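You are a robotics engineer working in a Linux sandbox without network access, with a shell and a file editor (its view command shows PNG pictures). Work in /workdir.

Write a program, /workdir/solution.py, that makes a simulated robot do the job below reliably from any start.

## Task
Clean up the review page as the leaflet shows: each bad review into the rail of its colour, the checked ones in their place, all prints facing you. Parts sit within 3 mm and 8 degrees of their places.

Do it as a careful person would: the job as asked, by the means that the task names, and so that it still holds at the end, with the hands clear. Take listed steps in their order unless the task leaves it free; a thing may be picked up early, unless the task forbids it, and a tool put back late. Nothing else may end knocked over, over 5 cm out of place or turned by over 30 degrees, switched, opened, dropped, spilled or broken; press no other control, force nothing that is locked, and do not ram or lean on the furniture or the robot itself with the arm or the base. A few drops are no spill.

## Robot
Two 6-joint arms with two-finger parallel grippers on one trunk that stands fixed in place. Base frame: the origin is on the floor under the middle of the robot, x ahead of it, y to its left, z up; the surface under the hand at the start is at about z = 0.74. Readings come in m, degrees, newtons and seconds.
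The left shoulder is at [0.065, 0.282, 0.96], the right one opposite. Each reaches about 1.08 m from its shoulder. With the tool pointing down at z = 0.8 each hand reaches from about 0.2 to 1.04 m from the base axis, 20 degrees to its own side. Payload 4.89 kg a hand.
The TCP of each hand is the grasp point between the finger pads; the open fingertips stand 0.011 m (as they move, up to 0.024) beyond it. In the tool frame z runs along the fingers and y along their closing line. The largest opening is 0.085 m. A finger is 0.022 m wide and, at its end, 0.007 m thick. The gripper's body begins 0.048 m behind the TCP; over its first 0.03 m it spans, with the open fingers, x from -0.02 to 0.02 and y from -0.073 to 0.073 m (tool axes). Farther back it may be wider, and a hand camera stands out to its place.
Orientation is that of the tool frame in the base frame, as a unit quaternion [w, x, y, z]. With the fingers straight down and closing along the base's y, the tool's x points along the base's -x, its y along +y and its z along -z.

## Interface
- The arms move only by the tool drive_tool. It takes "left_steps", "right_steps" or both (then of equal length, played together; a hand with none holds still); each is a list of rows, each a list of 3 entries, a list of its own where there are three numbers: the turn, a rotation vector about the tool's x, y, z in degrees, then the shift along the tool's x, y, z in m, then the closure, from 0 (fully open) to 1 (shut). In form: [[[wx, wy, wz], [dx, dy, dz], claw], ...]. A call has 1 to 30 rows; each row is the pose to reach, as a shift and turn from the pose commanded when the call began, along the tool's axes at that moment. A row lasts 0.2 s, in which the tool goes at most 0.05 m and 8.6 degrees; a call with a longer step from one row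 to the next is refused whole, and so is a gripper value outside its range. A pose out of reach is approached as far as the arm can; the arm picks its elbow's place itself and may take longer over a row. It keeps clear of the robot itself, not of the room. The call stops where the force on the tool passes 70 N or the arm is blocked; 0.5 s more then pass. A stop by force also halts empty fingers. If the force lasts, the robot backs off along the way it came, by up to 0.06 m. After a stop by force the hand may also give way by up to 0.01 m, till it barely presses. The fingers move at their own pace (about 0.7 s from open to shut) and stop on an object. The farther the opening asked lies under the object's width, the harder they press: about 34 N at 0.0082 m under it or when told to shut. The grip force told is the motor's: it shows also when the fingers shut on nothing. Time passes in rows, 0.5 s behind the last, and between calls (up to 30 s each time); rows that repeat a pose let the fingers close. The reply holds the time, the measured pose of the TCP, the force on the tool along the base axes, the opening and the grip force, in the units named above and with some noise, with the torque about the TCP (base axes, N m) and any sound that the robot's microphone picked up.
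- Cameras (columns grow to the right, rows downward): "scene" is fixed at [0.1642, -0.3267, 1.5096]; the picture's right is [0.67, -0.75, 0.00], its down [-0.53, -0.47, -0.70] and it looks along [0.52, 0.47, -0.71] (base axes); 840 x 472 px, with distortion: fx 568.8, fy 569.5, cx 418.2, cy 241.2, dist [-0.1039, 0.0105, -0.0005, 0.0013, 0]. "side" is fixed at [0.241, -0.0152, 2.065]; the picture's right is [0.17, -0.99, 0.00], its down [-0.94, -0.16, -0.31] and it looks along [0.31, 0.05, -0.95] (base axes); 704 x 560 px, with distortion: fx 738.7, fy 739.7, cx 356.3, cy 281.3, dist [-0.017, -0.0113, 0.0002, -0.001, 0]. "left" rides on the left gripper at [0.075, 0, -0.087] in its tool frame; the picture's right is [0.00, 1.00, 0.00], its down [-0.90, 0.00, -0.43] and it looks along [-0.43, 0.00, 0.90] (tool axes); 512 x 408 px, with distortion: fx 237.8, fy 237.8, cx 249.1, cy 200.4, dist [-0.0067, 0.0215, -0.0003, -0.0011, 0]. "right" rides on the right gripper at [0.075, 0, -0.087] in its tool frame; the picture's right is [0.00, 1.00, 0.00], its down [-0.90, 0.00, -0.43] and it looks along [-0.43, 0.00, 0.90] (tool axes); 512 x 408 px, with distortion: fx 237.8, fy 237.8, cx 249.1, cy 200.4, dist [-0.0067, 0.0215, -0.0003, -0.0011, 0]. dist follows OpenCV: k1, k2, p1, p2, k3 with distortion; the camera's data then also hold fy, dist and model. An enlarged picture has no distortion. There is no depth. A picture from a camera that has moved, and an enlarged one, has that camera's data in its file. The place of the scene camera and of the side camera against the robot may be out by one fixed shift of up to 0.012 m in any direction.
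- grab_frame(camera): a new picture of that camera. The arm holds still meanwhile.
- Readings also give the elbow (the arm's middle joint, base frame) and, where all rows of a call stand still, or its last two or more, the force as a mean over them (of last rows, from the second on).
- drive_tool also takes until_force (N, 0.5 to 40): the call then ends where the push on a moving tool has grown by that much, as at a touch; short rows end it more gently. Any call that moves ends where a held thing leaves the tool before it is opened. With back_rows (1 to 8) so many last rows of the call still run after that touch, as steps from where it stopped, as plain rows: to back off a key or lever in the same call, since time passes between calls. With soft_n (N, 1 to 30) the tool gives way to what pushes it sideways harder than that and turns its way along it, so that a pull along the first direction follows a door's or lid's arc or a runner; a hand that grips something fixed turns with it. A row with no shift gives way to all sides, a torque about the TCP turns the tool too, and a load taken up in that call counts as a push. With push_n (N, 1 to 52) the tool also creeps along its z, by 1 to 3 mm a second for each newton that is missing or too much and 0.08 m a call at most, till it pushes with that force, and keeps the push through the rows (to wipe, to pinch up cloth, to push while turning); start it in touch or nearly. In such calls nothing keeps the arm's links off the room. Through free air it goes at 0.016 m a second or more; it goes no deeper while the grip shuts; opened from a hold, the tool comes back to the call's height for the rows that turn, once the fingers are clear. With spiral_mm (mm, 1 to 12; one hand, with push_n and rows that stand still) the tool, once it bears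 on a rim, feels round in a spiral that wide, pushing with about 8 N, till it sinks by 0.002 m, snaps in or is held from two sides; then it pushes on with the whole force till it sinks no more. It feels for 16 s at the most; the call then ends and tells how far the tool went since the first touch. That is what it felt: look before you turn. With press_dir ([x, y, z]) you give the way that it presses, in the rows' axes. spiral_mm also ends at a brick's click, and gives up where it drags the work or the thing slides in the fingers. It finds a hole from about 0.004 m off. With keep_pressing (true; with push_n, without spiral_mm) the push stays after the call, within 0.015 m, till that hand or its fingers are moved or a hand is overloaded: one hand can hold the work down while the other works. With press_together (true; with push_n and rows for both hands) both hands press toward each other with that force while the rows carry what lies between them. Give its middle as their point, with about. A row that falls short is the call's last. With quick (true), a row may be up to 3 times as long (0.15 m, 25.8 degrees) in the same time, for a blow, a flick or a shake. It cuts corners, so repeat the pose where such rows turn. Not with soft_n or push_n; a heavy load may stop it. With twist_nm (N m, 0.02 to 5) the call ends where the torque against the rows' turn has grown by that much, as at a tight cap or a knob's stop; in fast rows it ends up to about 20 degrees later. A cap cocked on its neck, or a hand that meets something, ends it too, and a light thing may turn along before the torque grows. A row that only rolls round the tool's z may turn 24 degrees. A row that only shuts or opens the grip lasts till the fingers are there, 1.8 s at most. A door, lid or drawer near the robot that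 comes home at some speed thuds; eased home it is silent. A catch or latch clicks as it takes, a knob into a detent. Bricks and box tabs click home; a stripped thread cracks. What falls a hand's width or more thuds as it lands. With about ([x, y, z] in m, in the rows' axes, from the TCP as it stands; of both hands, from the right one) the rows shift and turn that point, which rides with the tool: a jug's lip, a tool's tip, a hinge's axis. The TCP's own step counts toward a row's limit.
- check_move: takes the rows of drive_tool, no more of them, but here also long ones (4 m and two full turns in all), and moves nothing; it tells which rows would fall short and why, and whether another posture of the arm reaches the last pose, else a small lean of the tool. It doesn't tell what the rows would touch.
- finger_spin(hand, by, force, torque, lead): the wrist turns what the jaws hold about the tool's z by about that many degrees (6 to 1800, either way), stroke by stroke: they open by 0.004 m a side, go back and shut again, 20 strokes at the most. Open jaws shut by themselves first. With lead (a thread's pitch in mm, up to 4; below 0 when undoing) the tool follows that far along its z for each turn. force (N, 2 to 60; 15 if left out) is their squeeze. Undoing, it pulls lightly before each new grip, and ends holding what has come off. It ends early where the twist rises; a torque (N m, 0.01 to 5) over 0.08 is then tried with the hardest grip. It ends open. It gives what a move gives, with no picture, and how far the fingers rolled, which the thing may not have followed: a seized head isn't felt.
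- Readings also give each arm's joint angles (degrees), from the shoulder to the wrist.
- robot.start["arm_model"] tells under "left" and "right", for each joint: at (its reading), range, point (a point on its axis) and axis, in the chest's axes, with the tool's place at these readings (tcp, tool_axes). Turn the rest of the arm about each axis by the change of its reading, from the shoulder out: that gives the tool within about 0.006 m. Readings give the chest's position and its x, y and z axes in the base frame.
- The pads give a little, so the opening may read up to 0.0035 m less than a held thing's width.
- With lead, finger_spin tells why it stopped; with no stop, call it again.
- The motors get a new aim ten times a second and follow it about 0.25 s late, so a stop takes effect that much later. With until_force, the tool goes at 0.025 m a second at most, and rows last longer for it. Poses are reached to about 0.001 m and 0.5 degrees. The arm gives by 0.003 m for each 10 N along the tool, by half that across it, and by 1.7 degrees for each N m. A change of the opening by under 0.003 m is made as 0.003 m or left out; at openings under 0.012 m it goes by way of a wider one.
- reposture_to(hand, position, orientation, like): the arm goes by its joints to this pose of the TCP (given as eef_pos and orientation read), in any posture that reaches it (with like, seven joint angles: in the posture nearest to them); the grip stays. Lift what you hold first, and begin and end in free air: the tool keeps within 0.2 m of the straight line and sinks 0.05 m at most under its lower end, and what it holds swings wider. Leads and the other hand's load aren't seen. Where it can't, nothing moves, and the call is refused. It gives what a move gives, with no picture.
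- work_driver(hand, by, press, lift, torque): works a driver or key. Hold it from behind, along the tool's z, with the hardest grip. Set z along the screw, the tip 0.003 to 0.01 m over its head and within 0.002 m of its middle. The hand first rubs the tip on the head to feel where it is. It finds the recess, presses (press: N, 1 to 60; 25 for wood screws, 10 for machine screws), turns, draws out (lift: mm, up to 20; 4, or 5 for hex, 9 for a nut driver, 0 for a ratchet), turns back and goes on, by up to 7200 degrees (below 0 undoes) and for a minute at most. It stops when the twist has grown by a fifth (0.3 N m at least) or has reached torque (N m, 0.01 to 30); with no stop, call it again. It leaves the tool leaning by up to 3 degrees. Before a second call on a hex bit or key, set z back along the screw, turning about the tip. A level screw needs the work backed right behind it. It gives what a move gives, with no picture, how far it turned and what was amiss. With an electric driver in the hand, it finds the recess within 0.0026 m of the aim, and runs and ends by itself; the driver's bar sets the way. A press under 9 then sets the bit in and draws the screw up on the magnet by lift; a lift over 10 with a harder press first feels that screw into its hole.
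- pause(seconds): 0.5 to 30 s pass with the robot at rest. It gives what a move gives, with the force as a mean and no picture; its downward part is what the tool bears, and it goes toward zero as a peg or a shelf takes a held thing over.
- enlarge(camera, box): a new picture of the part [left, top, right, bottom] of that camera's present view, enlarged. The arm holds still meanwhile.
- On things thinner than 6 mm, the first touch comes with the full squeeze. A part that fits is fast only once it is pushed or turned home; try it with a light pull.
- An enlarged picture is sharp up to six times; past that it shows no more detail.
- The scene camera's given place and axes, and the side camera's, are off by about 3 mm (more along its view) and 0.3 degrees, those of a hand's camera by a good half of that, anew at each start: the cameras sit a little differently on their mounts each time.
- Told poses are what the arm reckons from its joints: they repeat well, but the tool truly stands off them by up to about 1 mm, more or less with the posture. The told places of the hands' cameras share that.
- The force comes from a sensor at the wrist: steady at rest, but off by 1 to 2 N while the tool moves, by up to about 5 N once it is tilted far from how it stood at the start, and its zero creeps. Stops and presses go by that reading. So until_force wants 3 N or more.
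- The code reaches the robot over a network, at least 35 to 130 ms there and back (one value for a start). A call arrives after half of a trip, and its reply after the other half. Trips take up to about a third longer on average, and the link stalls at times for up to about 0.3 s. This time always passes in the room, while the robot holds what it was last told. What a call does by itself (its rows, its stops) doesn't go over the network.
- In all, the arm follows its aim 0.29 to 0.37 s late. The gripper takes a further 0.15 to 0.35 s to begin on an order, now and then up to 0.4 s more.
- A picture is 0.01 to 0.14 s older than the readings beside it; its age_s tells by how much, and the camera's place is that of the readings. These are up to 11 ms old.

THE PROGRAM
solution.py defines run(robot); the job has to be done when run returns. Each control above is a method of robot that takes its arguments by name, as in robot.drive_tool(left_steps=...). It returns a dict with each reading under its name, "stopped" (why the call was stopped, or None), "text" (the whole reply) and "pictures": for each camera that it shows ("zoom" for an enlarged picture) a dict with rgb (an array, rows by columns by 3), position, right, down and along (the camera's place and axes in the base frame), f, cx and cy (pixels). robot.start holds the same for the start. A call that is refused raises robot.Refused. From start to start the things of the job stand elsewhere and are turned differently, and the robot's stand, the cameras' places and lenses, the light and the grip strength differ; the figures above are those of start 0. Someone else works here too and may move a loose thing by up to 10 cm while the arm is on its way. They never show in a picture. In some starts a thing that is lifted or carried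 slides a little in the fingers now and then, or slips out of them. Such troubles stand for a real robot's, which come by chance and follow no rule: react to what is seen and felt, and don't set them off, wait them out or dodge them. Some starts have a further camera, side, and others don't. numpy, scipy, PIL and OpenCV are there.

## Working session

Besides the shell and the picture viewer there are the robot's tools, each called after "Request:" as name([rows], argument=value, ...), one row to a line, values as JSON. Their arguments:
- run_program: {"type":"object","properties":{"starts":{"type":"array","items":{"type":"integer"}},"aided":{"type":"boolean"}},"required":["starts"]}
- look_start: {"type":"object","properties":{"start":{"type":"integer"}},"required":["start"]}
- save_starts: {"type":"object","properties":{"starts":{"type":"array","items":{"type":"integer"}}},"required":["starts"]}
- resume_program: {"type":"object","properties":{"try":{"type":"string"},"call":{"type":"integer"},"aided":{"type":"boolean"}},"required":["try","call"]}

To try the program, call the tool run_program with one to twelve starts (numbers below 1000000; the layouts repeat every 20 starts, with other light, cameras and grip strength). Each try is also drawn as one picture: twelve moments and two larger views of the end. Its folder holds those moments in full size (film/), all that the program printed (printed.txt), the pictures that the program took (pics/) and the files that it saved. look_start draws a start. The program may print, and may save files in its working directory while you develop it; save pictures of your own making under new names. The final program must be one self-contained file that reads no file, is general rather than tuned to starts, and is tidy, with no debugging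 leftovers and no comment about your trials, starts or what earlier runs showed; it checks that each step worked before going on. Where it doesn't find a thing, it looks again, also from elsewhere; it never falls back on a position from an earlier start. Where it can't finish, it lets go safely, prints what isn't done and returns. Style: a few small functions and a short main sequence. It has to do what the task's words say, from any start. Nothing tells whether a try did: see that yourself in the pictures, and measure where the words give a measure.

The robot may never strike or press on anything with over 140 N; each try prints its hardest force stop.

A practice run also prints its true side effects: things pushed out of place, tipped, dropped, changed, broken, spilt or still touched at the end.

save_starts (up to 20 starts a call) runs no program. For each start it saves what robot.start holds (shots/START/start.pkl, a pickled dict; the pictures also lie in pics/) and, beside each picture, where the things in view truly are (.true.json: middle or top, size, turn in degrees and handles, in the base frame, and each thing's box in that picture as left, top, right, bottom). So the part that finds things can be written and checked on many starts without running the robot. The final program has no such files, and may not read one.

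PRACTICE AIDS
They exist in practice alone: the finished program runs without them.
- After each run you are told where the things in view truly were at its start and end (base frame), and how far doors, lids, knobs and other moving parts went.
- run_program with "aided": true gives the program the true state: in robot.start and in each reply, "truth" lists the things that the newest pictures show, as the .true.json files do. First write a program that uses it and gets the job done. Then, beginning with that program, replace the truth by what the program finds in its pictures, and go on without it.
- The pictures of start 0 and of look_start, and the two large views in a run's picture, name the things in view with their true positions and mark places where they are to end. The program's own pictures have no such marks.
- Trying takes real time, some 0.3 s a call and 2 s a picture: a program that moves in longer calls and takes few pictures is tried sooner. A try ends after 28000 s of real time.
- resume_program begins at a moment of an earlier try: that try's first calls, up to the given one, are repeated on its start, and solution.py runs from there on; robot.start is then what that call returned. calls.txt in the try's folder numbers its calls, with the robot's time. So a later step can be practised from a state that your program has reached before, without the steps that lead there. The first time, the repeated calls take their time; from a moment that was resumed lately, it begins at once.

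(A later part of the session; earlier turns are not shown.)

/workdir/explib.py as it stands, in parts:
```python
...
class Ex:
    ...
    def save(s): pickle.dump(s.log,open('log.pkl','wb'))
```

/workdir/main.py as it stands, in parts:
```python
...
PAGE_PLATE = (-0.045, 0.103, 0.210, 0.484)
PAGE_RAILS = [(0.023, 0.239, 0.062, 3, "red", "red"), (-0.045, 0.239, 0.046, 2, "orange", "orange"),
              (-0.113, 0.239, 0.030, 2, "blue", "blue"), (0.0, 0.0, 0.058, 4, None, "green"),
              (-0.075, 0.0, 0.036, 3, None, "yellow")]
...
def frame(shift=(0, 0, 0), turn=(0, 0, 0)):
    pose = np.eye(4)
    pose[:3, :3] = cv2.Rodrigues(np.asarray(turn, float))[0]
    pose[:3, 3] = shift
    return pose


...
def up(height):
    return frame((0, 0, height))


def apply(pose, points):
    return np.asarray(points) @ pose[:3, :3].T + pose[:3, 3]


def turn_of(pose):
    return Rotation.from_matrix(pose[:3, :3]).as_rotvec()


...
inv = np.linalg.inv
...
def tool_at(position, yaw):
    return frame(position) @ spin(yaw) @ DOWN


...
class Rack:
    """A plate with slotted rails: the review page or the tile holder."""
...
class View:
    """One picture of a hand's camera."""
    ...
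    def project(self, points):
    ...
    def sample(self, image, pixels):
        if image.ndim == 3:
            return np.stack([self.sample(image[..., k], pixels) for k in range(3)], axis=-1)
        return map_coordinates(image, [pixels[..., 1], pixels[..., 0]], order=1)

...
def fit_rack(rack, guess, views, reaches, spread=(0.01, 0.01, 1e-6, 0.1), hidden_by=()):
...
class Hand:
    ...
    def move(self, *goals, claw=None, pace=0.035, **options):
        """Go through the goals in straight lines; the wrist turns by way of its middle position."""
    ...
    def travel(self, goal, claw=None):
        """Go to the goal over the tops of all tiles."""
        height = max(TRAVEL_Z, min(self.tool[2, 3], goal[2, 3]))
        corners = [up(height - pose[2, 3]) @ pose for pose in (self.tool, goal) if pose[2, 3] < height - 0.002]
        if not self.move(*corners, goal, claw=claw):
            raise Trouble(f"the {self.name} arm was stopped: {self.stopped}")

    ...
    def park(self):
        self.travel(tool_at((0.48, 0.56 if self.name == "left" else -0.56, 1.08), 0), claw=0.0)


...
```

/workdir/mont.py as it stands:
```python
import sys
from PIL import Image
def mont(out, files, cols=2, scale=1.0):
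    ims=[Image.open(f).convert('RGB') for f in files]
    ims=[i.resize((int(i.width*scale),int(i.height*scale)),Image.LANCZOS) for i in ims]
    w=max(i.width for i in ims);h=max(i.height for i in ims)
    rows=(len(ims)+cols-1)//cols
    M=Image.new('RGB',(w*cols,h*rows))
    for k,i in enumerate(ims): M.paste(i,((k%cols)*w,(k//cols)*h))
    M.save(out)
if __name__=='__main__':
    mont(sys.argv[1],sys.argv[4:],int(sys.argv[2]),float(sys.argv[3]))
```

View /tmp/m.png

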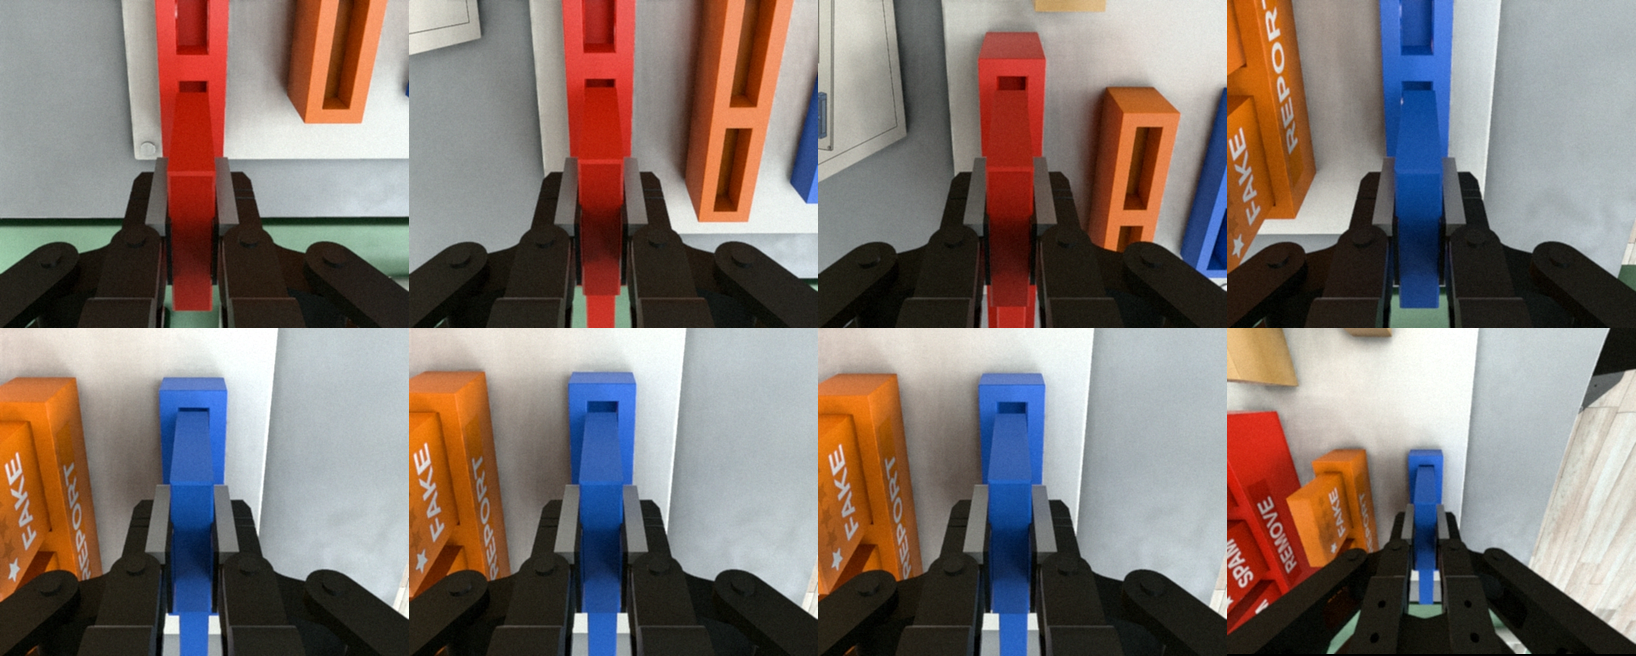

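```bash
cd /workdir && cat > track.py <<'EOF'
import pickle,sys,numpy as np
from main import frame,inv,turn_of,Rotation
def pose(r,h):
    w,x,y,z=r[h+'_orientation']; return frame(r[h+'_eef_pos'],Rotation.from_quat([x,y,z,w]).as_rotvec())
E=[]
for run in sys.argv[1:]:
    L=pickle.load(open(run+'/log.pkl','rb')); cmd={h:pose(L[0][2],h) for h in('left','right')}; prev={h:np.zeros(6) for h in cmd}
    for i,(n,kw,r) in enumerate(L):
        if n!='drive_tool': continue
        h='left' if 'left_steps' in kw else 'right'; row=kw[h+'_steps'][-1]; m=pose(r,h)
        cmd[h]=cmd[h]@frame(row[1],np.radians(row[0]))
        if r['stopped'] or 'push_n' in kw: cmd[h]=m; prev[h]=np.zeros(6); continue
        e=np.r_[(m[:3,3]-cmd[h][:3,3])*1000,np.degrees(turn_of(m@inv(cmd[h])))]
        if len(sys.argv)==2 and i<70: print(i,h,len(kw[h+'_steps']),np.round(np.array(row[1])*1000),e.round(2),r[h+'_force'],[k for k in kw if 'steps' not in k])
        if abs(e).max()<3: E.append(np.r_[e,prev[h]])
        prev[h]=e
E=np.array(E); print(E[:,:6].mean(0).round(2),E[:,:6].std(0).round(2),(E[:,:6]-E[:,6:]).std(0).round(2))
EOF
python track.py runs/009_start12; python track.py runs/009_*; grep -c spiral runs/00[89]_*/out.txt; grep -B3 spiral runs/00[89]_*/out.txt | grep -v "pic " | cut -c1-120 | grep -v relocate | head -90
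```

```text
3 right 13 [  60. -410.   26.] [-0.4   0.   -0.3   0.11 -0.    0.  ] [-0.5, -0.5, -0.2] []
4 left 13 [ 25. -98. 104.] [ 0.07  0.31 -0.2   0.08  0.08  0.28] [0.7, 0.0, 0.3] []
7 left 13 [ -0.  -0. -40.] [ 0.1  -0.05 -0.   -0.03 -0.15  0.05] [0.0, -0.1, -0.7] []
10 left 13 [ 0.  0. 60.] [ 0.23 -0.18 -0.5  -0.28 -0.07 -0.07] [-0.4, 0.5, 0.5] []
13 left 15 [160.  -1. -13.] [ 0.29  0.07 -0.22 -0.09 -0.05  0.05] [-0.9, 1.1, -1.3] []
15 left 5 [78. -0. -6.] [ 0.18  0.16 -0.07 -0.02 -0.03  0.14] [-0.3, 0.7, -0.6] []
17 left 17 [-104.   93.   50.] [ 0.17 -0.08 -0.13 -0.18 -0.03 -0.17] [-0.5, -0.2, 0.1] []
19 left 2 [-0.  0. 20.] [-0.11 -0.2   0.08  0.22  0.05  0.15] [0.1, 0.3, -0.3] []
20 left 5 [ 0. -0. 40.] [ 0.08 -0.3   0.38  0.14  0.13 -0.1 ] [0.0, -0.1, -0.2] ['until_force']
21 left 2 [0. 0. 0.] [-0.02 -0.3   0.48  0.14  0.13 -0.1 ] [-0.6, 0.1, -0.2] []
22 left 5 [  0.   0. -25.] [-0.07 -0.46  0.28  0.14  0.13 -0.1 ] [-0.2, 0.2, -0.4] []
23 left 11 [-208.  -22.   -8.] [ 0.02  0.05  0.15  0.22  0.05 -0.1 ] [-0.2, -0.1, 0.1] []
26 left 2 [1. 0. 8.] [-0.08 -0.29  0.06  0.2  -0.01 -0.16] [0.4, 0.3, -0.2] []
28 left 2 [ 0. -0.  0.] [-0.   0.   0.1  0.  -0.   0. ] [0.3, 0.1, 0.0] []
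29 left 5 [  0.  -0. -45.] [-0.1  0.1 -0.1  0.  -0.   0. ] [-0.4, 0.2, -0.6] []
30 left 15 [394.  21.  -7.] [ 1.71  0.29  1.51 -0.49  0.32  0.3 ] [0.0, 0.1, 0.0] []
32 left 2 [ 0.  2. 22.] [ 1.71 -0.22  1.33 -0.24  0.24  0.01] [-0.3, 0.0, -0.2] []
33 left 4 [-0.  0. 40.] [ 1.57 -0.59  1.14  0.08  0.24  0.21] [0.1, 0.0, 0.0] ['until_force']
34 left 2 [0. 0. 0.] [ 1.57 -0.59  1.14 -0.4   0.08  0.29] [-0.3, 0.2, -0.2] []
35 left 5 [  0.  -0. -25.] [ 1.2  -0.02  1.24 -0.4   0.08  0.29] [0.4, 0.3, -0.6] []
36 left 15 [-331.  -25.   -8.] [-0.47  0.11  0.26  0.    0.16  0.3 ] [0.2, 0.6, 0.6] []
39 left 2 [ 0.  0. 10.] [-0.04  0.08  0.16 -0.21  0.37  0.33] [-0.1, 0.2, 0.3] []
41 left 2 [-0. -0.  0.] [-0. -0.  0. -0.  0.  0.] [0.0, 0.1, -0.1] []
42 left 5 [ -1.  -0. -45.] [ 0.2  0.1  0.1 -0.   0.   0. ] [-0.2, 0.1, -0.8] []
43 left 12 [238.  98.   7.] [ 0.5  -0.4  -0.29 -0.16 -0.   -0.3 ] [0.1, 0.5, 0.1] []
45 left 2 [-1.  1. 20.] [ 0.73 -0.19 -0.39  0.24  0.24 -0.1 ] [-0.3, 0.7, 0.1] []
46 left 4 [ 1.  0. 40.] [ 0.69 -0.07 -0.48  0.16  0.33  0.1 ] [0.0, 0.2, 0.0] ['until_force']
47 left 2 [0. 0. 0.] [ 0.39 -0.17 -0.48  0.32  0.    0.1 ] [-1.1, 0.2, 0.3] []
48 left 5 [ -0.  -0. -25.] [ 0.69 -0.21 -0.38  0.32 -0.16  0.1 ] [0.3, 0.1, -0.7] []
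49 left 12 [-177.  -99.  -28.] [ 0.94 -0.25  0.09  0.16 -0.16  0.1 ] [0.2, 0.3, 0.1] []
52 left 2 [1. 1. 8.] [ 1.3  -0.55 -0.37 -0.21  0.02  0.16] [0.3, 0.3, -0.2] []
54 left 2 [0. 0. 0.] [ 0.   0.   0.1 -0.   0.   0. ] [-0.1, -0.4, 0.3] []
55 left 5 [ -1.  -0. -45.] [-0.3  0.1  0.3 -0.   0.   0. ] [0.1, 0.0, -0.4] []
56 left 9 [207.  23. -14.] [-0.76  0.02  0.01  0.16  0.16 -0.01] [0.1, -0.3, 0.2] []
58 left 2 [ 0.  0. 20.] [-0.86  0.88 -0.09 -0.16  0.16  0.05] [0.2, -0.1, 0.3] []
59 left 4 [ 1. -0. 40.] [-0.92  0.47  0.12 -0.08  0.41  0.11] [0.5, -0.1, -0.1] ['until_force']
60 left 2 [0. 0. 0.] [-1.02  0.47  0.02  0.16 -0.16  0.02] [0.4, 0.2, 0.2] []
61 left 5 [ -0.  -0. -25.] [-0.99  0.4   0.22  0.16 -0.16  0.02] [-0.3, -0.1, -0.7] []
62 left 14 [-301.   45.   11.] [ 0.17  0.09  0.64 -0.    0.16 -0.06] [0.5, 0.2, 0.5] []
65 left 2 [1. 1. 8.] [ 0.25  0.24  0.22  0.16  0.18 -0.  ] [-0.3, 0.0, 0.4] []
67 left 2 [0. 0. 0.] [ 0.3 -0.3 -0.3 -0.  -0.   0. ] [0.5, 0.4, -0.2] []
68 left 5 [ -0.  -0. -45.] [ 0.1 -0.6  0.  -0.  -0.   0. ] [0.4, -0.3, -0.8] []
69 left 11 [207.  28.  -7.] [ 0.44 -0.84 -0.69  0.16  0.    0.15] [0.4, 0.0, -0.2] []
[ 0.15 -0.11 -0.07  0.02  0.02  0.05] [0.61 0.41 0.56 0.17 0.17 0.17] [0.41 0.34 0.51 0.18 0.16 0.16]
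[-0.16 -0.18 -0.08 -0.    0.02 -0.01] [0.63 0.47 0.63 0.17 0.19 0.18] [0.46 0.37 0.49 0.15 0.15 0.16]
runs/008_start1/out.txt:2
runs/008_start2/out.txt:1
runs/008_start3/out.txt:1
runs/008_start4/out.txt:1
runs/008_start5/out.txt:5
runs/008_start6/out.txt:4
runs/008_start7/out.txt:2
runs/008_start8/out.txt:1
runs/009_start11/out.txt:5
runs/009_start12/out.txt:0
runs/009_start13/out.txt:3
runs/009_start14/out.txt:5
runs/009_start15/out.txt:5
runs/009_start16/out.txt:2
runs/009_start17/out.txt:1
runs/009_start18/out.txt:2
runs/009_start19/out.txt:5
runs/009_start9/out.txt:6
runs/008_start1/out.txt-  pushed [ 0.21 -0.17 14.46]
runs/008_start1/out.txt:  spiral [-0.85 -0.34  0.84] stopped in row 3 (left hand): it sank and bears again, or is held f
--
runs/008_start1/out.txt-  pushed [-0.17 -0.22  3.61]
runs/008_start1/out.txt:  spiral [ 0.19 -1.71  3.6 ] None
--
runs/008_start2/out.txt-  pushed [ 0.32  0.59 12.69]
runs/008_start2/out.txt:  spiral [-1.03  0.99 -0.53] None
--
runs/008_start3/out.txt-  pushed [ 0.57  0.45 13.22]
runs/008_start3/out.txt:  spiral [ 0.38  1.82 -1.31] None
--
runs/008_start4/out.txt-  pushed [ 0.82 -0.49 13.79]
runs/008_start4/out.txt:  spiral [-0.44  1.14 -0.09] None
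--
runs/008_start5/out.txt-  pushed [ 0.33  0.57 11.96]
runs/008_start5/out.txt:  spiral [ 0.22  1.38 -1.63] None
--
runs/008_start5/out.txt-  pushed [ 0.05 -0.62 17.25]
runs/008_start5/out.txt:  spiral [-0.43 -4.76  9.1 ] None
--
runs/008_start5/out.txt-  pushed [-0.08 -0.37  7.62]
runs/008_start5/out.txt:  spiral [-0.13  1.27  4.4 ] None
--
runs/008_start5/out.txt-  pushed [ 0.59 -0.47 16.11]
runs/008_start5/out.txt:  spiral [-0.65 -2.35  1.42] stopped in row 3 (left hand): it sank and bears again, or is held f
--
runs/008_start5/out.txt-  pushed [ 0.2   0.54 12.35]
runs/008_start5/out.txt:  spiral [ 0.06  0.88 -1.68] None
--
runs/008_start6/out.txt-  pushed [ 0.09 -0.36 13.52]
runs/008_start6/out.txt:  spiral [-0.96 -0.34  0.53] None
--
runs/008_start6/out.txt-  pushed [ 0.1  -0.06 17.05]
runs/008_start6/out.txt:  spiral [ 0.05 -0.46  2.76] stopped in row 3 (right hand): it sank and bears again, or is held 
--
runs/008_start6/out.txt-  pushed [-0.06 -0.02  3.21]
runs/008_start6/out.txt:  spiral [-0.34 -1.    3.11] stopped in row 3 (right hand): it sank and bears again, or is held 
--
runs/008_start6/out.txt-  pushed [-0.43  0.01  3.34]
runs/008_start6/out.txt:  spiral [-1.65 -0.88  2.95] None
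--
runs/008_start7/out.txt-  pushed [ 0.39  0.8  12.67]
runs/008_start7/out.txt:  spiral [-0.8   1.9  -0.42] stopped in row 3 (left hand): it sank and bears again, or is held f
--
runs/008_start7/out.txt-  pushed [ 0.28  0.25 15.15]
runs/008_start7/out.txt:  spiral [-1.57 -0.24 -0.03] None
--
runs/008_start8/out.txt-  pushed [ 0.43 -0.42  4.44]
runs/008_start8/out.txt:  spiral [-1.02  0.01  4.58] None
--
runs/009_start11/out.txt-  pushed [-0.04  0.16 13.42]
runs/009_start11/out.txt:  spiral [-1.27 -0.14 -0.81] None
--
runs/009_start11/out.txt-  pushed [ 0.33 -0.67  6.17]
runs/009_start11/out.txt:  spiral [-1.5  -0.47  4.25] None
--
runs/009_start11/out.txt-  pushed [0.31 0.2  3.22]
runs/009_start11/out.txt:  spiral [-0.96 -1.37  3.09] stopped in row 3 (right hand): it sank and bears again, or is held
--
runs/009_start11/out.txt-  pushed [ 0.52 -1.84 11.21]
runs/009_start11/out.txt:  spiral [ 1.49 -3.51  9.63] stopped in row 3 (right hand): it sank and bears again, or is held
--
runs/009_start11/out.txt-  pushed [ 0.37 -0.32  5.  ]
runs/009_start11/out.txt:  spiral [-0.39 -1.93  4.69] stopped in row 3 (right hand): it sank and bears again, or is held
--
runs/009_start13/out.txt-  pushed [ 0.04 -0.32 15.87]
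runs/009_start13/out.txt:  spiral [ 0.26 -1.44  1.77] stopped in row 3 (left hand): it sank and bears again, or is held 
--
runs/009_start13/out.txt-  pushed [ 0.35  0.23 18.2 ]
runs/009_start13/out.txt:  spiral [-0.66 -0.21  3.72] None
--
runs/009_start13/out.txt-  pushed [-0.11  0.31 16.55]
runs/009_start13/out.txt:  spiral [-1.05  0.31  2.45] None
--
runs/009_start14/out.txt-  pushed [ 0.51  0.32 13.63]
runs/009_start14/out.txt:  spiral [ 0.62  2.06 -0.71] None
--
runs/009_start14/out.txt-  pushed [ 0.28  0.31 13.53]
runs/009_start14/out.txt:  spiral [-0.    0.43 -0.67] stopped in row 3 (left hand): it sank and bears again, or is held 
--
runs/009_start14/out.txt-  pushed [ 0.19 -0.05 14.66]
runs/009_start14/out.txt:  spiral [-0.78  0.26 -0.53] None
--
runs/009_start14/out.txt-  pushed [ 0.4   0.32 13.37]
runs/009_start14/out.txt:  spiral [-1.24  1.12 -0.73] None
--
runs/009_start14/out.txt-  pushed [ 0.46  0.49 13.53]
runs/009_start14/out.txt:  spiral [-1.26  2.08 -0.86] stopped in row 3 (left hand): it sank and bears again, or is held 
--
```

```bash
cd /workdir && python - <<'EOF'
import pickle,json
L=pickle.load(open('runs/008_start5/log.pkl','rb'))
print(json.dumps(L[0][2]['arm_model']['right'])[:1500])
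for i,(n,kw,r) in enumerate(L):
    if r.get('stopped') and 'left the tool' in r['stopped']: print(i,r['text'][:1200])
print([t for t in L[-2][2]['truth'] if 'star' in t['name']][:3])
EOF
ls runs/008_start5/pics | tail -24; cat tab.py | head -30
```

```text
{"at": [-0.68, 0.49, 0.0, 106.93, 107.42, 90.01, -0.67], "range": [[-170.0, 170.0], [-95.0, 112.0], [0.0, 0.0], [2.0, 164.0], [-66.0, 273.0], [-170.0, 170.0], [-175.0, 175.0]], "point": [[0.06, -0.42, 0.0], [0.0616, -0.282, 0.0], [0.0616, -0.282, 0.0], [0.0637, -0.413, 0.425], [0.4377, -0.4175, 0.3077], [0.4392, -0.2905, 0.3077], [0.5392, -0.2917, 0.2077]], "axis": [[0.0, 0.0, 1.0], [0.0118, 0.9999, 0.0], [0.0, 0.0, 0.0], [0.0118, 0.9999, 0.0], [-0.0118, -0.9999, 0.0], [-0.9999, 0.0118, -0.0001], [0.0001, -0.0001, -1.0]], "slides": [false, false, false, false, false, false, false], "tcp": [0.5392, -0.2917, 0.0656], "tool_axes": [[-1.0, 0.0002, -0.0001], [0.0002, 1.0, -0.0001], [0.0001, -0.0001, -1.0]]}
204 time_s: 391.3
left_eef_pos: [0.4817, 0.5609, 1.0792]
left_orientation: [-0.003, 0.001, 1.0, -0.002]
left_force: [0.5, 0.0, -0.2]
left_moment: [-0.01, 0.07, 0.01]
left_width: 0.0851
left_finger_force: 0.2
left_joint angles: [-36.0, -8.4, 0.0, 107.0, 98.3, 90.0, -36.1]
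left_elbow: [0.014, 0.3779, 1.38]
right_eef_pos: [0.6096, 0.0101, 0.9053]
right_orientation: [-0.003, -0.699, 0.715, -0.001]
right_force: [0.5, 0.3, -0.1]
right_moment: [-0.03, 0.06, 0.02]
right_width: 0.0
right_finger_force: 17.4
right_joint angles: [27.0, 33.1, 0.0, 82.3, 115.2, 90.2, -61.7]
right_elbow: [0.2639, -0.308, 1.316]
right joints allow a turn about the tool's z of: [230.0, -110.0]
chest position: [0.0001, -0.0, 0.9601]
chest axes: [[1.0, 0.0001, 0.0], [-0.0001, 1.0, -0.0001], [0.0, 0.0001, 1.0]]
heard: thud
stopped in row 13 (right hand): the held thing left the tool; the commanded pose is now the measured one
[{'name': 'five-star tile', 'centre': [0.7, 0.102, 0.811], 'size': [0.05, 0.012, 0.058], 'yaw': -90.0, 'tilt': 0, 'foot_top_z': [0.782, 0.84]}, {'name': 'four-star tile', 'centre': [0.534, -0.272, 0.806], 'size': [0.05, 0.012, 0.058], 'yaw': -96.0, 'tilt': 0, 'foot_top_z': [0.777, 0.835]}, {'name': 'four-star tile', 'centre': [0.608, -0.217, 0.781], 'size': [0.05, 0.012, 0.058], 'yaw': 84.0, 'tilt': 0, 'foot_top_z': [0.752, 0.81]}]
178_zoom.json
178_zoom.png
179_right.json
179_right.png
185_right.json
185_right.png
192_zoom.json
192_zoom.png
193_right.json
193_right.png
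199_right.json
199_right.png
206_zoom.json
206_zoom.png
207_right.json
207_right.png
215_right.json
215_right.png
222_zoom.json
222_zoom.png
223_right.json
223_right.png
230_right.json
230_right.png
import json,glob,pickle,sys
for s in range(20):
    th={}
    for f in glob.glob(f'shots/{s}/pics/*.true.json'):
        for t in json.load(open(f))['things']:
            th[(t['name'],tuple(t['centre']))]=t
    st=pickle.load(open(f'shots/{s}/start.pkl','rb'))
    print('START',s,list(st['pictures']),st['left_eef_pos'],st['right_eef_pos'],st['chest position'], 'scene',st['pictures']['scene']['position'],st['pictures']['scene']['rgb'].shape,st['pictures']['left']['rgb'].shape,st['pictures']['left']['f'])
    for k,t in sorted(th.items(),key=lambda kv:(kv[1]['centre'][2],kv[1]['centre'][1])):
        print('   ',t['name'],t['centre'],t['yaw'],t['tilt'],t['size'] if 'tile' not in t['name'] or 'holder' in t['name'] else '',{a:b for a,b in t.items() if a not in('name','centre','yaw','tilt','size','box','foot_top_z')} or '')
```

```bash
cd /workdir && python mont.py /tmp/m.png 3 1.0 runs/009_start9/pics/{017,019}_zoom.png $(ls runs/008_start5/pics/*.png | tail -4)
```

```text
(no output)
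```

View /tmp/m.png

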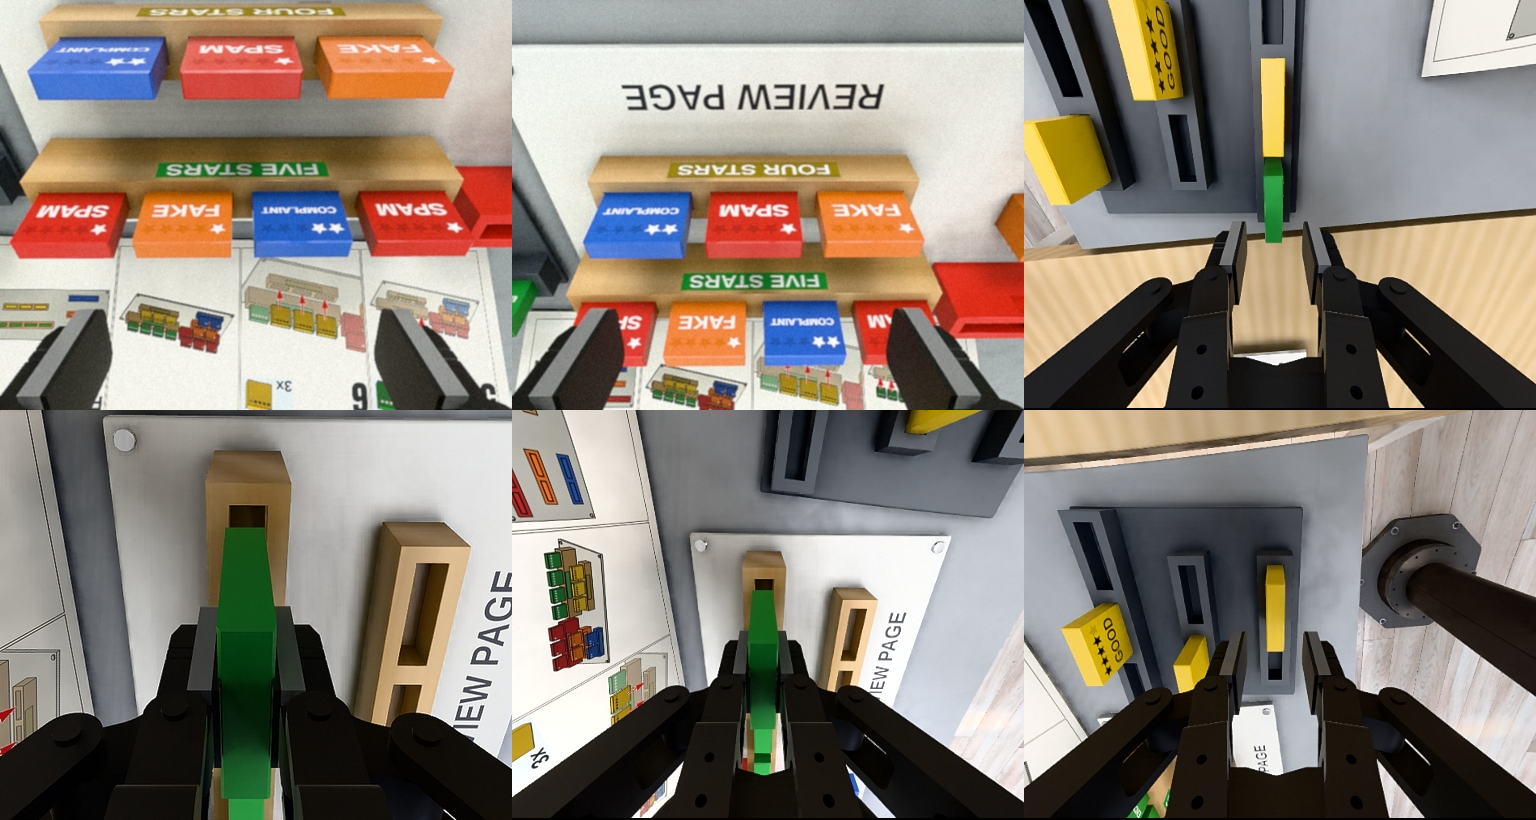

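```bash
cd /workdir && cp main.py main_v1.py && cat main.py > solution.py && cat >> solution.py <<'EOF'

def run(robot):
    r = Hand(robot, "right"); l = Hand(robot, "left")
    l.park()
    def rows(h, poses): return [[np.degrees(turn_of(s)).tolist(), s[:3, 3].tolist(), 0.0] for s in inv(h.tool) @ np.array(poses)]
    for poses in ([tool_at((0.6, 0, 0.92), 90)], [tool_at((0.6, 0, 0.92), 90), tool_at((0.76, 0.26, 0.92), 90)], [tool_at((0.6, 0, 0.92), -90), tool_at((0.6, 0, 0.92), -170)],
                  [tool_at((0.6, 0, 0.92), 0) @ frame(turn=(0, 0.8, 0))], [tool_at((0.5, 0.5, 1.0), 0)]):
        c = robot.check_move(right_steps=rows(r, poses))
        print({k: v for k, v in c.items() if k not in ("pictures", "truth")})
    rng = np.random.default_rng(0)
    for k in range(10):
        g = tool_at((0.55 + 0.15 * rng.random(), -0.1 + 0.2 * rng.random(), 0.9), 90)
        r.travel(up(0.04) @ g); r.move(g); out = []
        for j in range(4):
            out.append(((r.tool[:3, 3] - g[:3, 3]) * 1000).round(1).tolist()); r.move(g)
        out.append(((r.tool[:3, 3] - g[:3, 3]) * 1000).round(1).tolist())
        r.move(up(-0.004) @ g, until_force=5, pace=0.002)
        print(out, ((r.tool[:3, 3] - g[:3, 3]) * 1000).round(1))
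EOF
```

```text
(no output)
```

Request:
run_program(starts=[0], aided=true)

```text
start 0: the program ran to its end; ended at 89 s after 76 calls; force stops 0; side effects: none; picture: runs/010_start0/film.png
truly, at the start (base frame, m): fake review tile middle [0.625, 0.171, 0.789], turned -90.0 degrees; spam tile middle [0.625, 0.109, 0.789], turned -90.0 degrees; complaint tile middle [0.625, 0.047, 0.789], turned -90.0 degrees; spam tile middle [0.7, 0.202, 0.811], turned -90.0 degrees; complaint tile middle [0.7, 0.14, 0.811], turned -90.0 degrees; fake review tile middle [0.7, 0.078, 0.811], turned -90.0 degrees; spam tile middle [0.7, 0.016, 0.811], turned -90.0 degrees; five-star tile middle [0.563, -0.126, 0.781], turned -93.0 degrees; four-star tile middle [0.56, -0.188, 0.781], turned -93.0 degrees; four-star tile middle [0.631, -0.129, 0.781], turned 87.0 degrees; five-star tile middle [0.628, -0.191, 0.781], turned -93.0 degrees; five-star tile middle [0.7, -0.101, 0.781], turned -93.0 degrees; four-star tile middle [0.698, -0.163, 0.781], turned -93.0 degrees; five-star tile middle [0.695, -0.225, 0.781], turned 87.0 degrees; tile holder middle [0.63, -0.16, 0.754], turned -93.0 degrees; leaflet middle [0.904, 0.139, 0.873], turned -96.0 degrees
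truly, at the end (base frame, m): fake review tile middle [0.625, 0.171, 0.789], turned -90.0 degrees; spam tile middle [0.625, 0.109, 0.789], turned -90.0 degrees; complaint tile middle [0.625, 0.047, 0.789], turned -90.0 degrees; spam tile middle [0.7, 0.202, 0.811], turned -90.0 degrees; complaint tile middle [0.7, 0.14, 0.811], turned -90.0 degrees; fake review tile middle [0.7, 0.078, 0.811], turned -90.0 degrees; spam tile middle [0.7, 0.016, 0.811], turned -90.0 degrees; five-star tile middle [0.563, -0.126, 0.781], turned -93.0 degrees; four-star tile middle [0.56, -0.188, 0.781], turned -93.0 degrees; four-star tile middle [0.631, -0.129, 0.781], turned 87.0 degrees; five-star tile middle [0.628, -0.191, 0.781], turned -93.0 degrees; five-star tile middle [0.7, -0.101, 0.781], turned -93.0 degrees; four-star tile middle [0.698, -0.163, 0.781], turned -93.0 degrees; five-star tile middle [0.695, -0.225, 0.781], turned 87.0 degrees; tile holder middle [0.63, -0.16, 0.754], turned -93.0 degrees; leaflet middle [0.904, 0.139, 0.873], turned -96.0 degrees
{'stopped': None, 'text': 'every row is in reach', 'every row is in reach': ''}
{'stopped': None, 'text': 'right hand would fall short: row 2 (row 2: joint 3 at its end (1 is at the shoulder); short by 0.076 m and 0.0 degrees; no clear posture reaches the last pose from here)', 'right hand would fall short': 'row 2 (row 2: joint 3 at its end (1 is at the shoulder); short by 0.076 m and 0.0 degrees; no clear posture reaches the last pose from here)'}
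{'stopped': None, 'text': 'right hand would fall short: row 2 (row 2: joint 6 at its end (1 is at the shoulder); short by 0.002 m and 21.0 degrees; another posture of the arm reaches the last pose)', 'right hand would fall short': 'row 2 (row 2: joint 6 at its end (1 is at the shoulder); short by 0.002 m and 21.0 degrees; another posture of the arm reaches the last pose)'}
{'stopped': None, 'text': 'every row is in reach', 'every row is in reach': ''}
{'stopped': None, 'text': 'right hand would fall short: row 1 (row 1: joint 3 at its end (1 is at the shoulder); short by 0.173 m and 0.0 degrees; no clear posture reaches the last pose from here)', 'right hand would fall short': 'row 1 (row 1: joint 3 at its end (1 is at the shoulder); short by 0.173 m and 0.0 degrees; no clear posture reaches the last pose from here)'}
[[0.1, -0.1, 0.0], [-0.0, -0.3, 0.4], [0.1, -0.5, -0.6], [-0.1, 0.8, 0.3], [-0.0, -0.8, 0.6]] [-0.9  0.3 -4.7]
[[-0.0, 0.2, -0.2], [-0.0, 0.2, -0.2], [-0.2, 0.2, -0.1], [0.7, -0.4, 0.0], [-0.0, 0.2, 0.0]] [-0.4 -0.3 -3.2]
[[0.2, 0.1, 0.5], [-0.7, -0.5, -0.4], [0.3, 0.3, 0.7], [0.2, 0.3, -0.1], [0.0, 0.2, -0.5]] [-0.1  0.1 -3.2]
[[-0.4, 0.0, 0.9], [-0.2, 0.1, 0.0], [0.4, 0.9, -0.1], [0.3, -0.8, 0.0], [-0.3, 0.2, 0.0]] [ 0.5 -0.7 -4.2]
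[[0.1, -0.4, -0.8], [0.1, -0.3, -0.1], [-0.7, 0.5, 0.2], [0.8, 0.3, 0.2], [-0.0, -0.4, 0.1]] [-0.1  0.3 -3.8]
[[0.3, -0.1, -0.3], [0.3, -0.0, -0.2], [-0.4, 0.6, 1.1], [0.0, -0.0, 0.0], [0.0, -0.0, 0.0]] [ 0.5  0.2 -4. ]
[[0.5, 0.1, -0.2], [0.4, 0.1, -0.1], [-0.5, 0.8, 0.1], [-0.3, -0.5, 0.4], [0.3, 0.1, 0.1]] [ 0.5  0.3 -4. ]
[[0.3, 0.2, 1.2], [0.1, 0.3, -0.8], [-0.4, -0.4, 0.1], [0.2, 0.2, 0.2], [0.3, 0.1, 0.2]] [-0.7 -0.3 -4.3]
[[1.0, 0.5, -0.3], [0.0, -0.3, -0.3], [-0.8, 0.5, 0.8], [-0.1, -0.3, -0.4], [0.4, -0.2, 0.1]] [ 0.1  0.2 -4.2]
[[-0.2, 0.4, 0.1], [-0.2, 0.4, 0.2], [0.4, -0.5, -0.1], [-0.5, 0.4, 0.1], [0.1, -0.5, 0.0]] [ 0.3 -0.3 -4.2]
```

```bash
cd /workdir && cat main.py > solution.py && cat >> solution.py <<'EOF'

def run(robot):
    r = Hand(robot, "right"); l = Hand(robot, "left")
    l.park()
    g = tool_at((0.62, 0.0, 0.92), 90); r.travel(g)
    def go(zs, **kw):
        rep = robot.drive_tool(right_steps=[[[0, 0, 0], [0, 0, z], 0.0] for z in zs], **kw)
        return (np.array(rep["right_eef_pos"]) - g[:3, 3]) * 1000
    for name, zs, kw in (("1row", [0.01], {}), ("2row", [0.01] * 2, {}), ("8row", [0.01] * 8, {}), ("slow", list(np.linspace(0.001, 0.01, 10)), {}),
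                         ("force", [0.005, 0.01], dict(until_force=5)), ("tiny", [0.001], {})):
        A, B, C = [], [], []
        for k in range(10):
            A.append(go(zs, **kw)); 
            if k < 4: C.append(go([0, 0, 0]) - A[-1])
            B.append(go([-zs[-1]] * 2))
        A, B = np.array(A), np.array(B)
        print(name, A.mean(0).round(2), A.std(0).round(2), B.mean(0).round(2), B.std(0).round(2), "still", np.abs(C).max(0).round(2))
        print("   ", A[:, 0].round(1), B[:, 0].round(1))
EOF
```

```text
(no output)
```

Request:
run_program(starts=[0], aided=true)

```text
start 0: the program ran to its end; ended at 186 s after 146 calls; force stops 0; side effects: none; picture: runs/011_start0/film.png
truly, at the start (base frame, m): fake review tile middle [0.625, 0.171, 0.789], turned -90.0 degrees; spam tile middle [0.625, 0.109, 0.789], turned -90.0 degrees; complaint tile middle [0.625, 0.047, 0.789], turned -90.0 degrees; spam tile middle [0.7, 0.202, 0.811], turned -90.0 degrees; complaint tile middle [0.7, 0.14, 0.811], turned -90.0 degrees; fake review tile middle [0.7, 0.078, 0.811], turned -90.0 degrees; spam tile middle [0.7, 0.016, 0.811], turned -90.0 degrees; five-star tile middle [0.563, -0.126, 0.781], turned -93.0 degrees; four-star tile middle [0.56, -0.188, 0.781], turned -93.0 degrees; four-star tile middle [0.631, -0.129, 0.781], turned 87.0 degrees; five-star tile middle [0.628, -0.191, 0.781], turned -93.0 degrees; five-star tile middle [0.7, -0.101, 0.781], turned -93.0 degrees; four-star tile middle [0.698, -0.163, 0.781], turned -93.0 degrees; five-star tile middle [0.695, -0.225, 0.781], turned 87.0 degrees; tile holder middle [0.63, -0.16, 0.754], turned -93.0 degrees; leaflet middle [0.904, 0.139, 0.873], turned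 -96.0 degrees
truly, at the end (base frame, m): fake review tile middle [0.625, 0.171, 0.789], turned -90.0 degrees; spam tile middle [0.625, 0.109, 0.789], turned -90.0 degrees; complaint tile middle [0.625, 0.047, 0.789], turned -90.0 degrees; spam tile middle [0.7, 0.202, 0.811], turned -90.0 degrees; complaint tile middle [0.7, 0.14, 0.811], turned -90.0 degrees; fake review tile middle [0.7, 0.078, 0.811], turned -90.0 degrees; spam tile middle [0.7, 0.016, 0.811], turned -90.0 degrees; five-star tile middle [0.563, -0.126, 0.781], turned -93.0 degrees; four-star tile middle [0.56, -0.188, 0.781], turned -93.0 degrees; four-star tile middle [0.631, -0.129, 0.781], turned 87.0 degrees; five-star tile middle [0.628, -0.191, 0.781], turned -93.0 degrees; five-star tile middle [0.7, -0.101, 0.781], turned -93.0 degrees; four-star tile middle [0.698, -0.163, 0.781], turned -93.0 degrees; five-star tile middle [0.695, -0.225, 0.781], turned 87.0 degrees; tile holder middle [0.63, -0.16, 0.754], turned -93.0 degrees; leaflet middle [0.904, 0.139, 0.873], turned -96.0 degrees
1row [ -0.47  -0.03 -10.03] [0.21 0.28 0.27] [-0.43 -0.14 -0.08] [0.22 0.32 0.26] still [0.2 0.1 0.1]
    [-0.4 -0.8 -0.6 -0.7 -0.6 -0.2 -0.5 -0.2 -0.2 -0.5] [-0.6 -0.7 -0.7 -0.5  0.1 -0.5 -0.3 -0.4 -0.4 -0.3]
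2row [ -0.45  -0.   -10.02] [0.14 0.09 0.21] [-0.36 -0.02 -0.21] [0.12 0.1  0.18] still [0.1 0.1 0.1]
    [-0.6 -0.6 -0.4 -0.6 -0.3 -0.3 -0.3 -0.5 -0.6 -0.3] [-0.4 -0.5 -0.6 -0.3 -0.2 -0.4 -0.4 -0.2 -0.3 -0.3]
8row [-0.39 -0.08 -9.98] [0.18 0.2  0.29] [-0.44 -0.22 -0.14] [0.22 0.21 0.26] still [0. 0. 0.]
    [-0.3 -0.2 -0.3 -0.2 -0.2 -0.4 -0.8 -0.5 -0.5 -0.5] [-0.2 -0.5 -0.1 -0.1 -0.6 -0.4 -0.7 -0.6 -0.5 -0.7]
slow [ -0.34   0.02 -10.17] [0.1  0.14 0.25] [-0.31  0.05 -0.09] [0.2  0.15 0.23] still [0.1 0.  0.1]
    [-0.4 -0.2 -0.2 -0.3 -0.3 -0.3 -0.4 -0.3 -0.5 -0.5] [-0.3 -0.1 -0.2 -0.2 -0.1 -0.3 -0.3 -0.5 -0.3 -0.8]
force [-0.66  0.06 -9.91] [0.09 0.08 0.13] [-0.53  0.06 -0.13] [0.13 0.17 0.1 ] still [0.2 0.1 0.2]
    [-0.6 -0.7 -0.6 -0.6 -0.6 -0.8 -0.5 -0.8 -0.7 -0.7] [-0.3 -0.4 -0.5 -0.6 -0.7 -0.4 -0.5 -0.6 -0.6 -0.7]
tiny [-0.65 -0.02 -1.32] [0.1  0.12 0.09] [-0.71 -0.06 -0.24] [0.1  0.09 0.17] still [0.1 0.  0.1]
    [-0.9 -0.6 -0.6 -0.7 -0.6 -0.5 -0.7 -0.6 -0.6 -0.7] [-0.7 -0.8 -0.7 -0.9 -0.6 -0.6 -0.6 -0.6 -0.8 -0.8]
```

```bash
cd /workdir && cat main.py > solution.py && cat >> solution.py <<'EOF'

def run(robot):
    r = Hand(robot, "right"); l = Hand(robot, "left")
    l.park()
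    rng = np.random.default_rng(0)
    for mode in ("force", "force-norot", "force-half", "slow"):
        E = []
        for k in range(12):
            g = tool_at((0.55 + 0.15 * rng.random(), -0.1 + 0.2 * rng.random(), 0.93), 90)
            r.travel(g); out = [r.tool[:3, 3] - g[:3, 3]]
            for dz in (0.015, 0.005, 0.004, 0.004):
                prev = g; g = up(-dz) @ g; aim = g.copy()
                if mode != "force": aim[:3, :3] = r.tool[:3, :3]
                if mode == "force-half": aim[:3, 3] += 0.5 * (r.tool[:3, 3] - prev[:3, 3])
                if mode == "slow": r.move(aim, pace=0.002)
                else: r.move(aim, until_force=6, pace=0.004)
                out.append(r.tool[:3, 3] - g[:3, 3])
            E.append(out)
        E = np.array(E) * 1000
        print(mode, np.sqrt((E[..., :2] ** 2).mean(axis=(0, 2))).round(2), E.mean(0).round(2).tolist())
EOF
```

```text
(no output)
```

Request:
run_program(starts=[0], aided=true)

```text
start 0: the program ran to its end; ended at 323 s after 241 calls; force stops 0; side effects: none; picture: runs/012_start0/film.png
truly, at the start (base frame, m): fake review tile middle [0.625, 0.171, 0.789], turned -90.0 degrees; spam tile middle [0.625, 0.109, 0.789], turned -90.0 degrees; complaint tile middle [0.625, 0.047, 0.789], turned -90.0 degrees; spam tile middle [0.7, 0.202, 0.811], turned -90.0 degrees; complaint tile middle [0.7, 0.14, 0.811], turned -90.0 degrees; fake review tile middle [0.7, 0.078, 0.811], turned -90.0 degrees; spam tile middle [0.7, 0.016, 0.811], turned -90.0 degrees; five-star tile middle [0.563, -0.126, 0.781], turned -93.0 degrees; four-star tile middle [0.56, -0.188, 0.781], turned -93.0 degrees; four-star tile middle [0.631, -0.129, 0.781], turned 87.0 degrees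; five-star tile middle [0.628, -0.191, 0.781], turned -93.0 degrees; five-star tile middle [0.7, -0.101, 0.781], turned -93.0 degrees; four-star tile middle [0.698, -0.163, 0.781], turned -93.0 degrees; five-star tile middle [0.695, -0.225, 0.781], turned 87.0 degrees; tile holder middle [0.63, -0.16, 0.754], turned -93.0 degrees; leaflet middle [0.904, 0.139, 0.873], turned -96.0 degrees
truly, at the end (base frame, m): fake review tile middle [0.625, 0.171, 0.789], turned -90.0 degrees; spam tile middle [0.625, 0.109, 0.789], turned -90.0 degrees; complaint tile middle [0.625, 0.047, 0.789], turned -90.0 degrees; spam tile middle [0.7, 0.202, 0.811], turned -90.0 degrees; complaint tile middle [0.7, 0.14, 0.811], turned -90.0 degrees; fake review tile middle [0.7, 0.078, 0.811], turned -90.0 degrees; spam tile middle [0.7, 0.016, 0.811], turned -90.0 degrees; five-star tile middle [0.563, -0.126, 0.781], turned -93.0 degrees; four-star tile middle [0.56, -0.188, 0.781], turned -93.0 degrees; four-star tile middle [0.631, -0.129, 0.781], turned 87.0 degrees; five-star tile middle [0.628, -0.191, 0.781], turned -93.0 degrees; five-star tile middle [0.7, -0.101, 0.781], turned -93.0 degrees; four-star tile middle [0.698, -0.163, 0.781], turned -93.0 degrees; five-star tile middle [0.695, -0.225, 0.781], turned 87.0 degrees; leaflet middle [0.904, 0.139, 0.873], turned -96.0 degrees; tile holder middle [0.63, -0.16, 0.754], turned -93.0 degrees
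force [0.39 0.43 0.38 0.4  0.35] [[-0.08, -0.15, -0.05], [0.18, 0.1, 0.27], [0.11, 0.15, -0.23], [-0.13, -0.15, 0.08], [-0.1, 0.05, -0.04]]
force-norot [0.43 0.39 0.46 0.47 0.42] [[0.14, -0.13, -0.15], [0.13, 0.07, 0.07], [0.07, -0.03, 0.07], [-0.09, -0.09, -0.0], [-0.24, 0.11, -0.08]]
force-half [0.54 0.39 0.32 0.28 0.36] [[-0.13, -0.18, -0.28], [0.09, 0.19, 0.22], [0.14, 0.01, 0.06], [-0.1, -0.01, -0.11], [0.14, -0.06, 0.08]]
slow [0.46 0.31 0.32 0.44 0.38] [[-0.07, -0.1, -0.18], [0.14, 0.06, 0.28], [-0.02, 0.07, -0.05], [-0.05, -0.08, 0.07], [-0.03, 0.15, -0.15]]
```

```bash
cd /workdir && cat > rect.py <<'EOF'
from main import *
import json
from PIL import Image
def load(f,hand='left'):
    d=json.load(open(f+'.json')); d['rgb']=np.array(Image.open(f+'.png').convert('RGB'))
    class H: tool=up(5); width=0.085; mount=np.eye(4)
    return View(d,H)
page = Rack("page", PAGE_PLATE, PAGE_RAILS)
for s in page.slots[7:]: s.colour='x'
out=[]
for f,x,top in (('runs/009_start9/pics/017_zoom',0,0.058),('runs/009_start9/pics/019_zoom',-0.075,0.036)):
    v=load(f); P,_=fit_rack(page,frame((0.6515,0.0097,0.74)),[v],(0.004,0.002,0.001))
    y,z=np.meshgrid(np.arange(0.13,-0.13,-0.00025),np.arange(top+0.045,top-0.02,-0.00025))
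    a=v.sample(v.rgb,v.project(apply(P,np.stack([0*y+x-0.006,y,z],-1)))); a[int(0.032/0.00025)]=0; out.append(a)
    y,z=np.meshgrid(np.arange(0.13,-0.13,-0.00025),np.arange(top,0.008,-0.00025))
    out.append(v.sample(v.rgb,v.project(apply(P,np.stack([0*y+x-0.014,y,z],-1)))))
import glob
Image.fromarray(np.vstack(out).astype(np.uint8)).save('/tmp/m.png')
EOF
python rect.py
```

```text
(no output)
```

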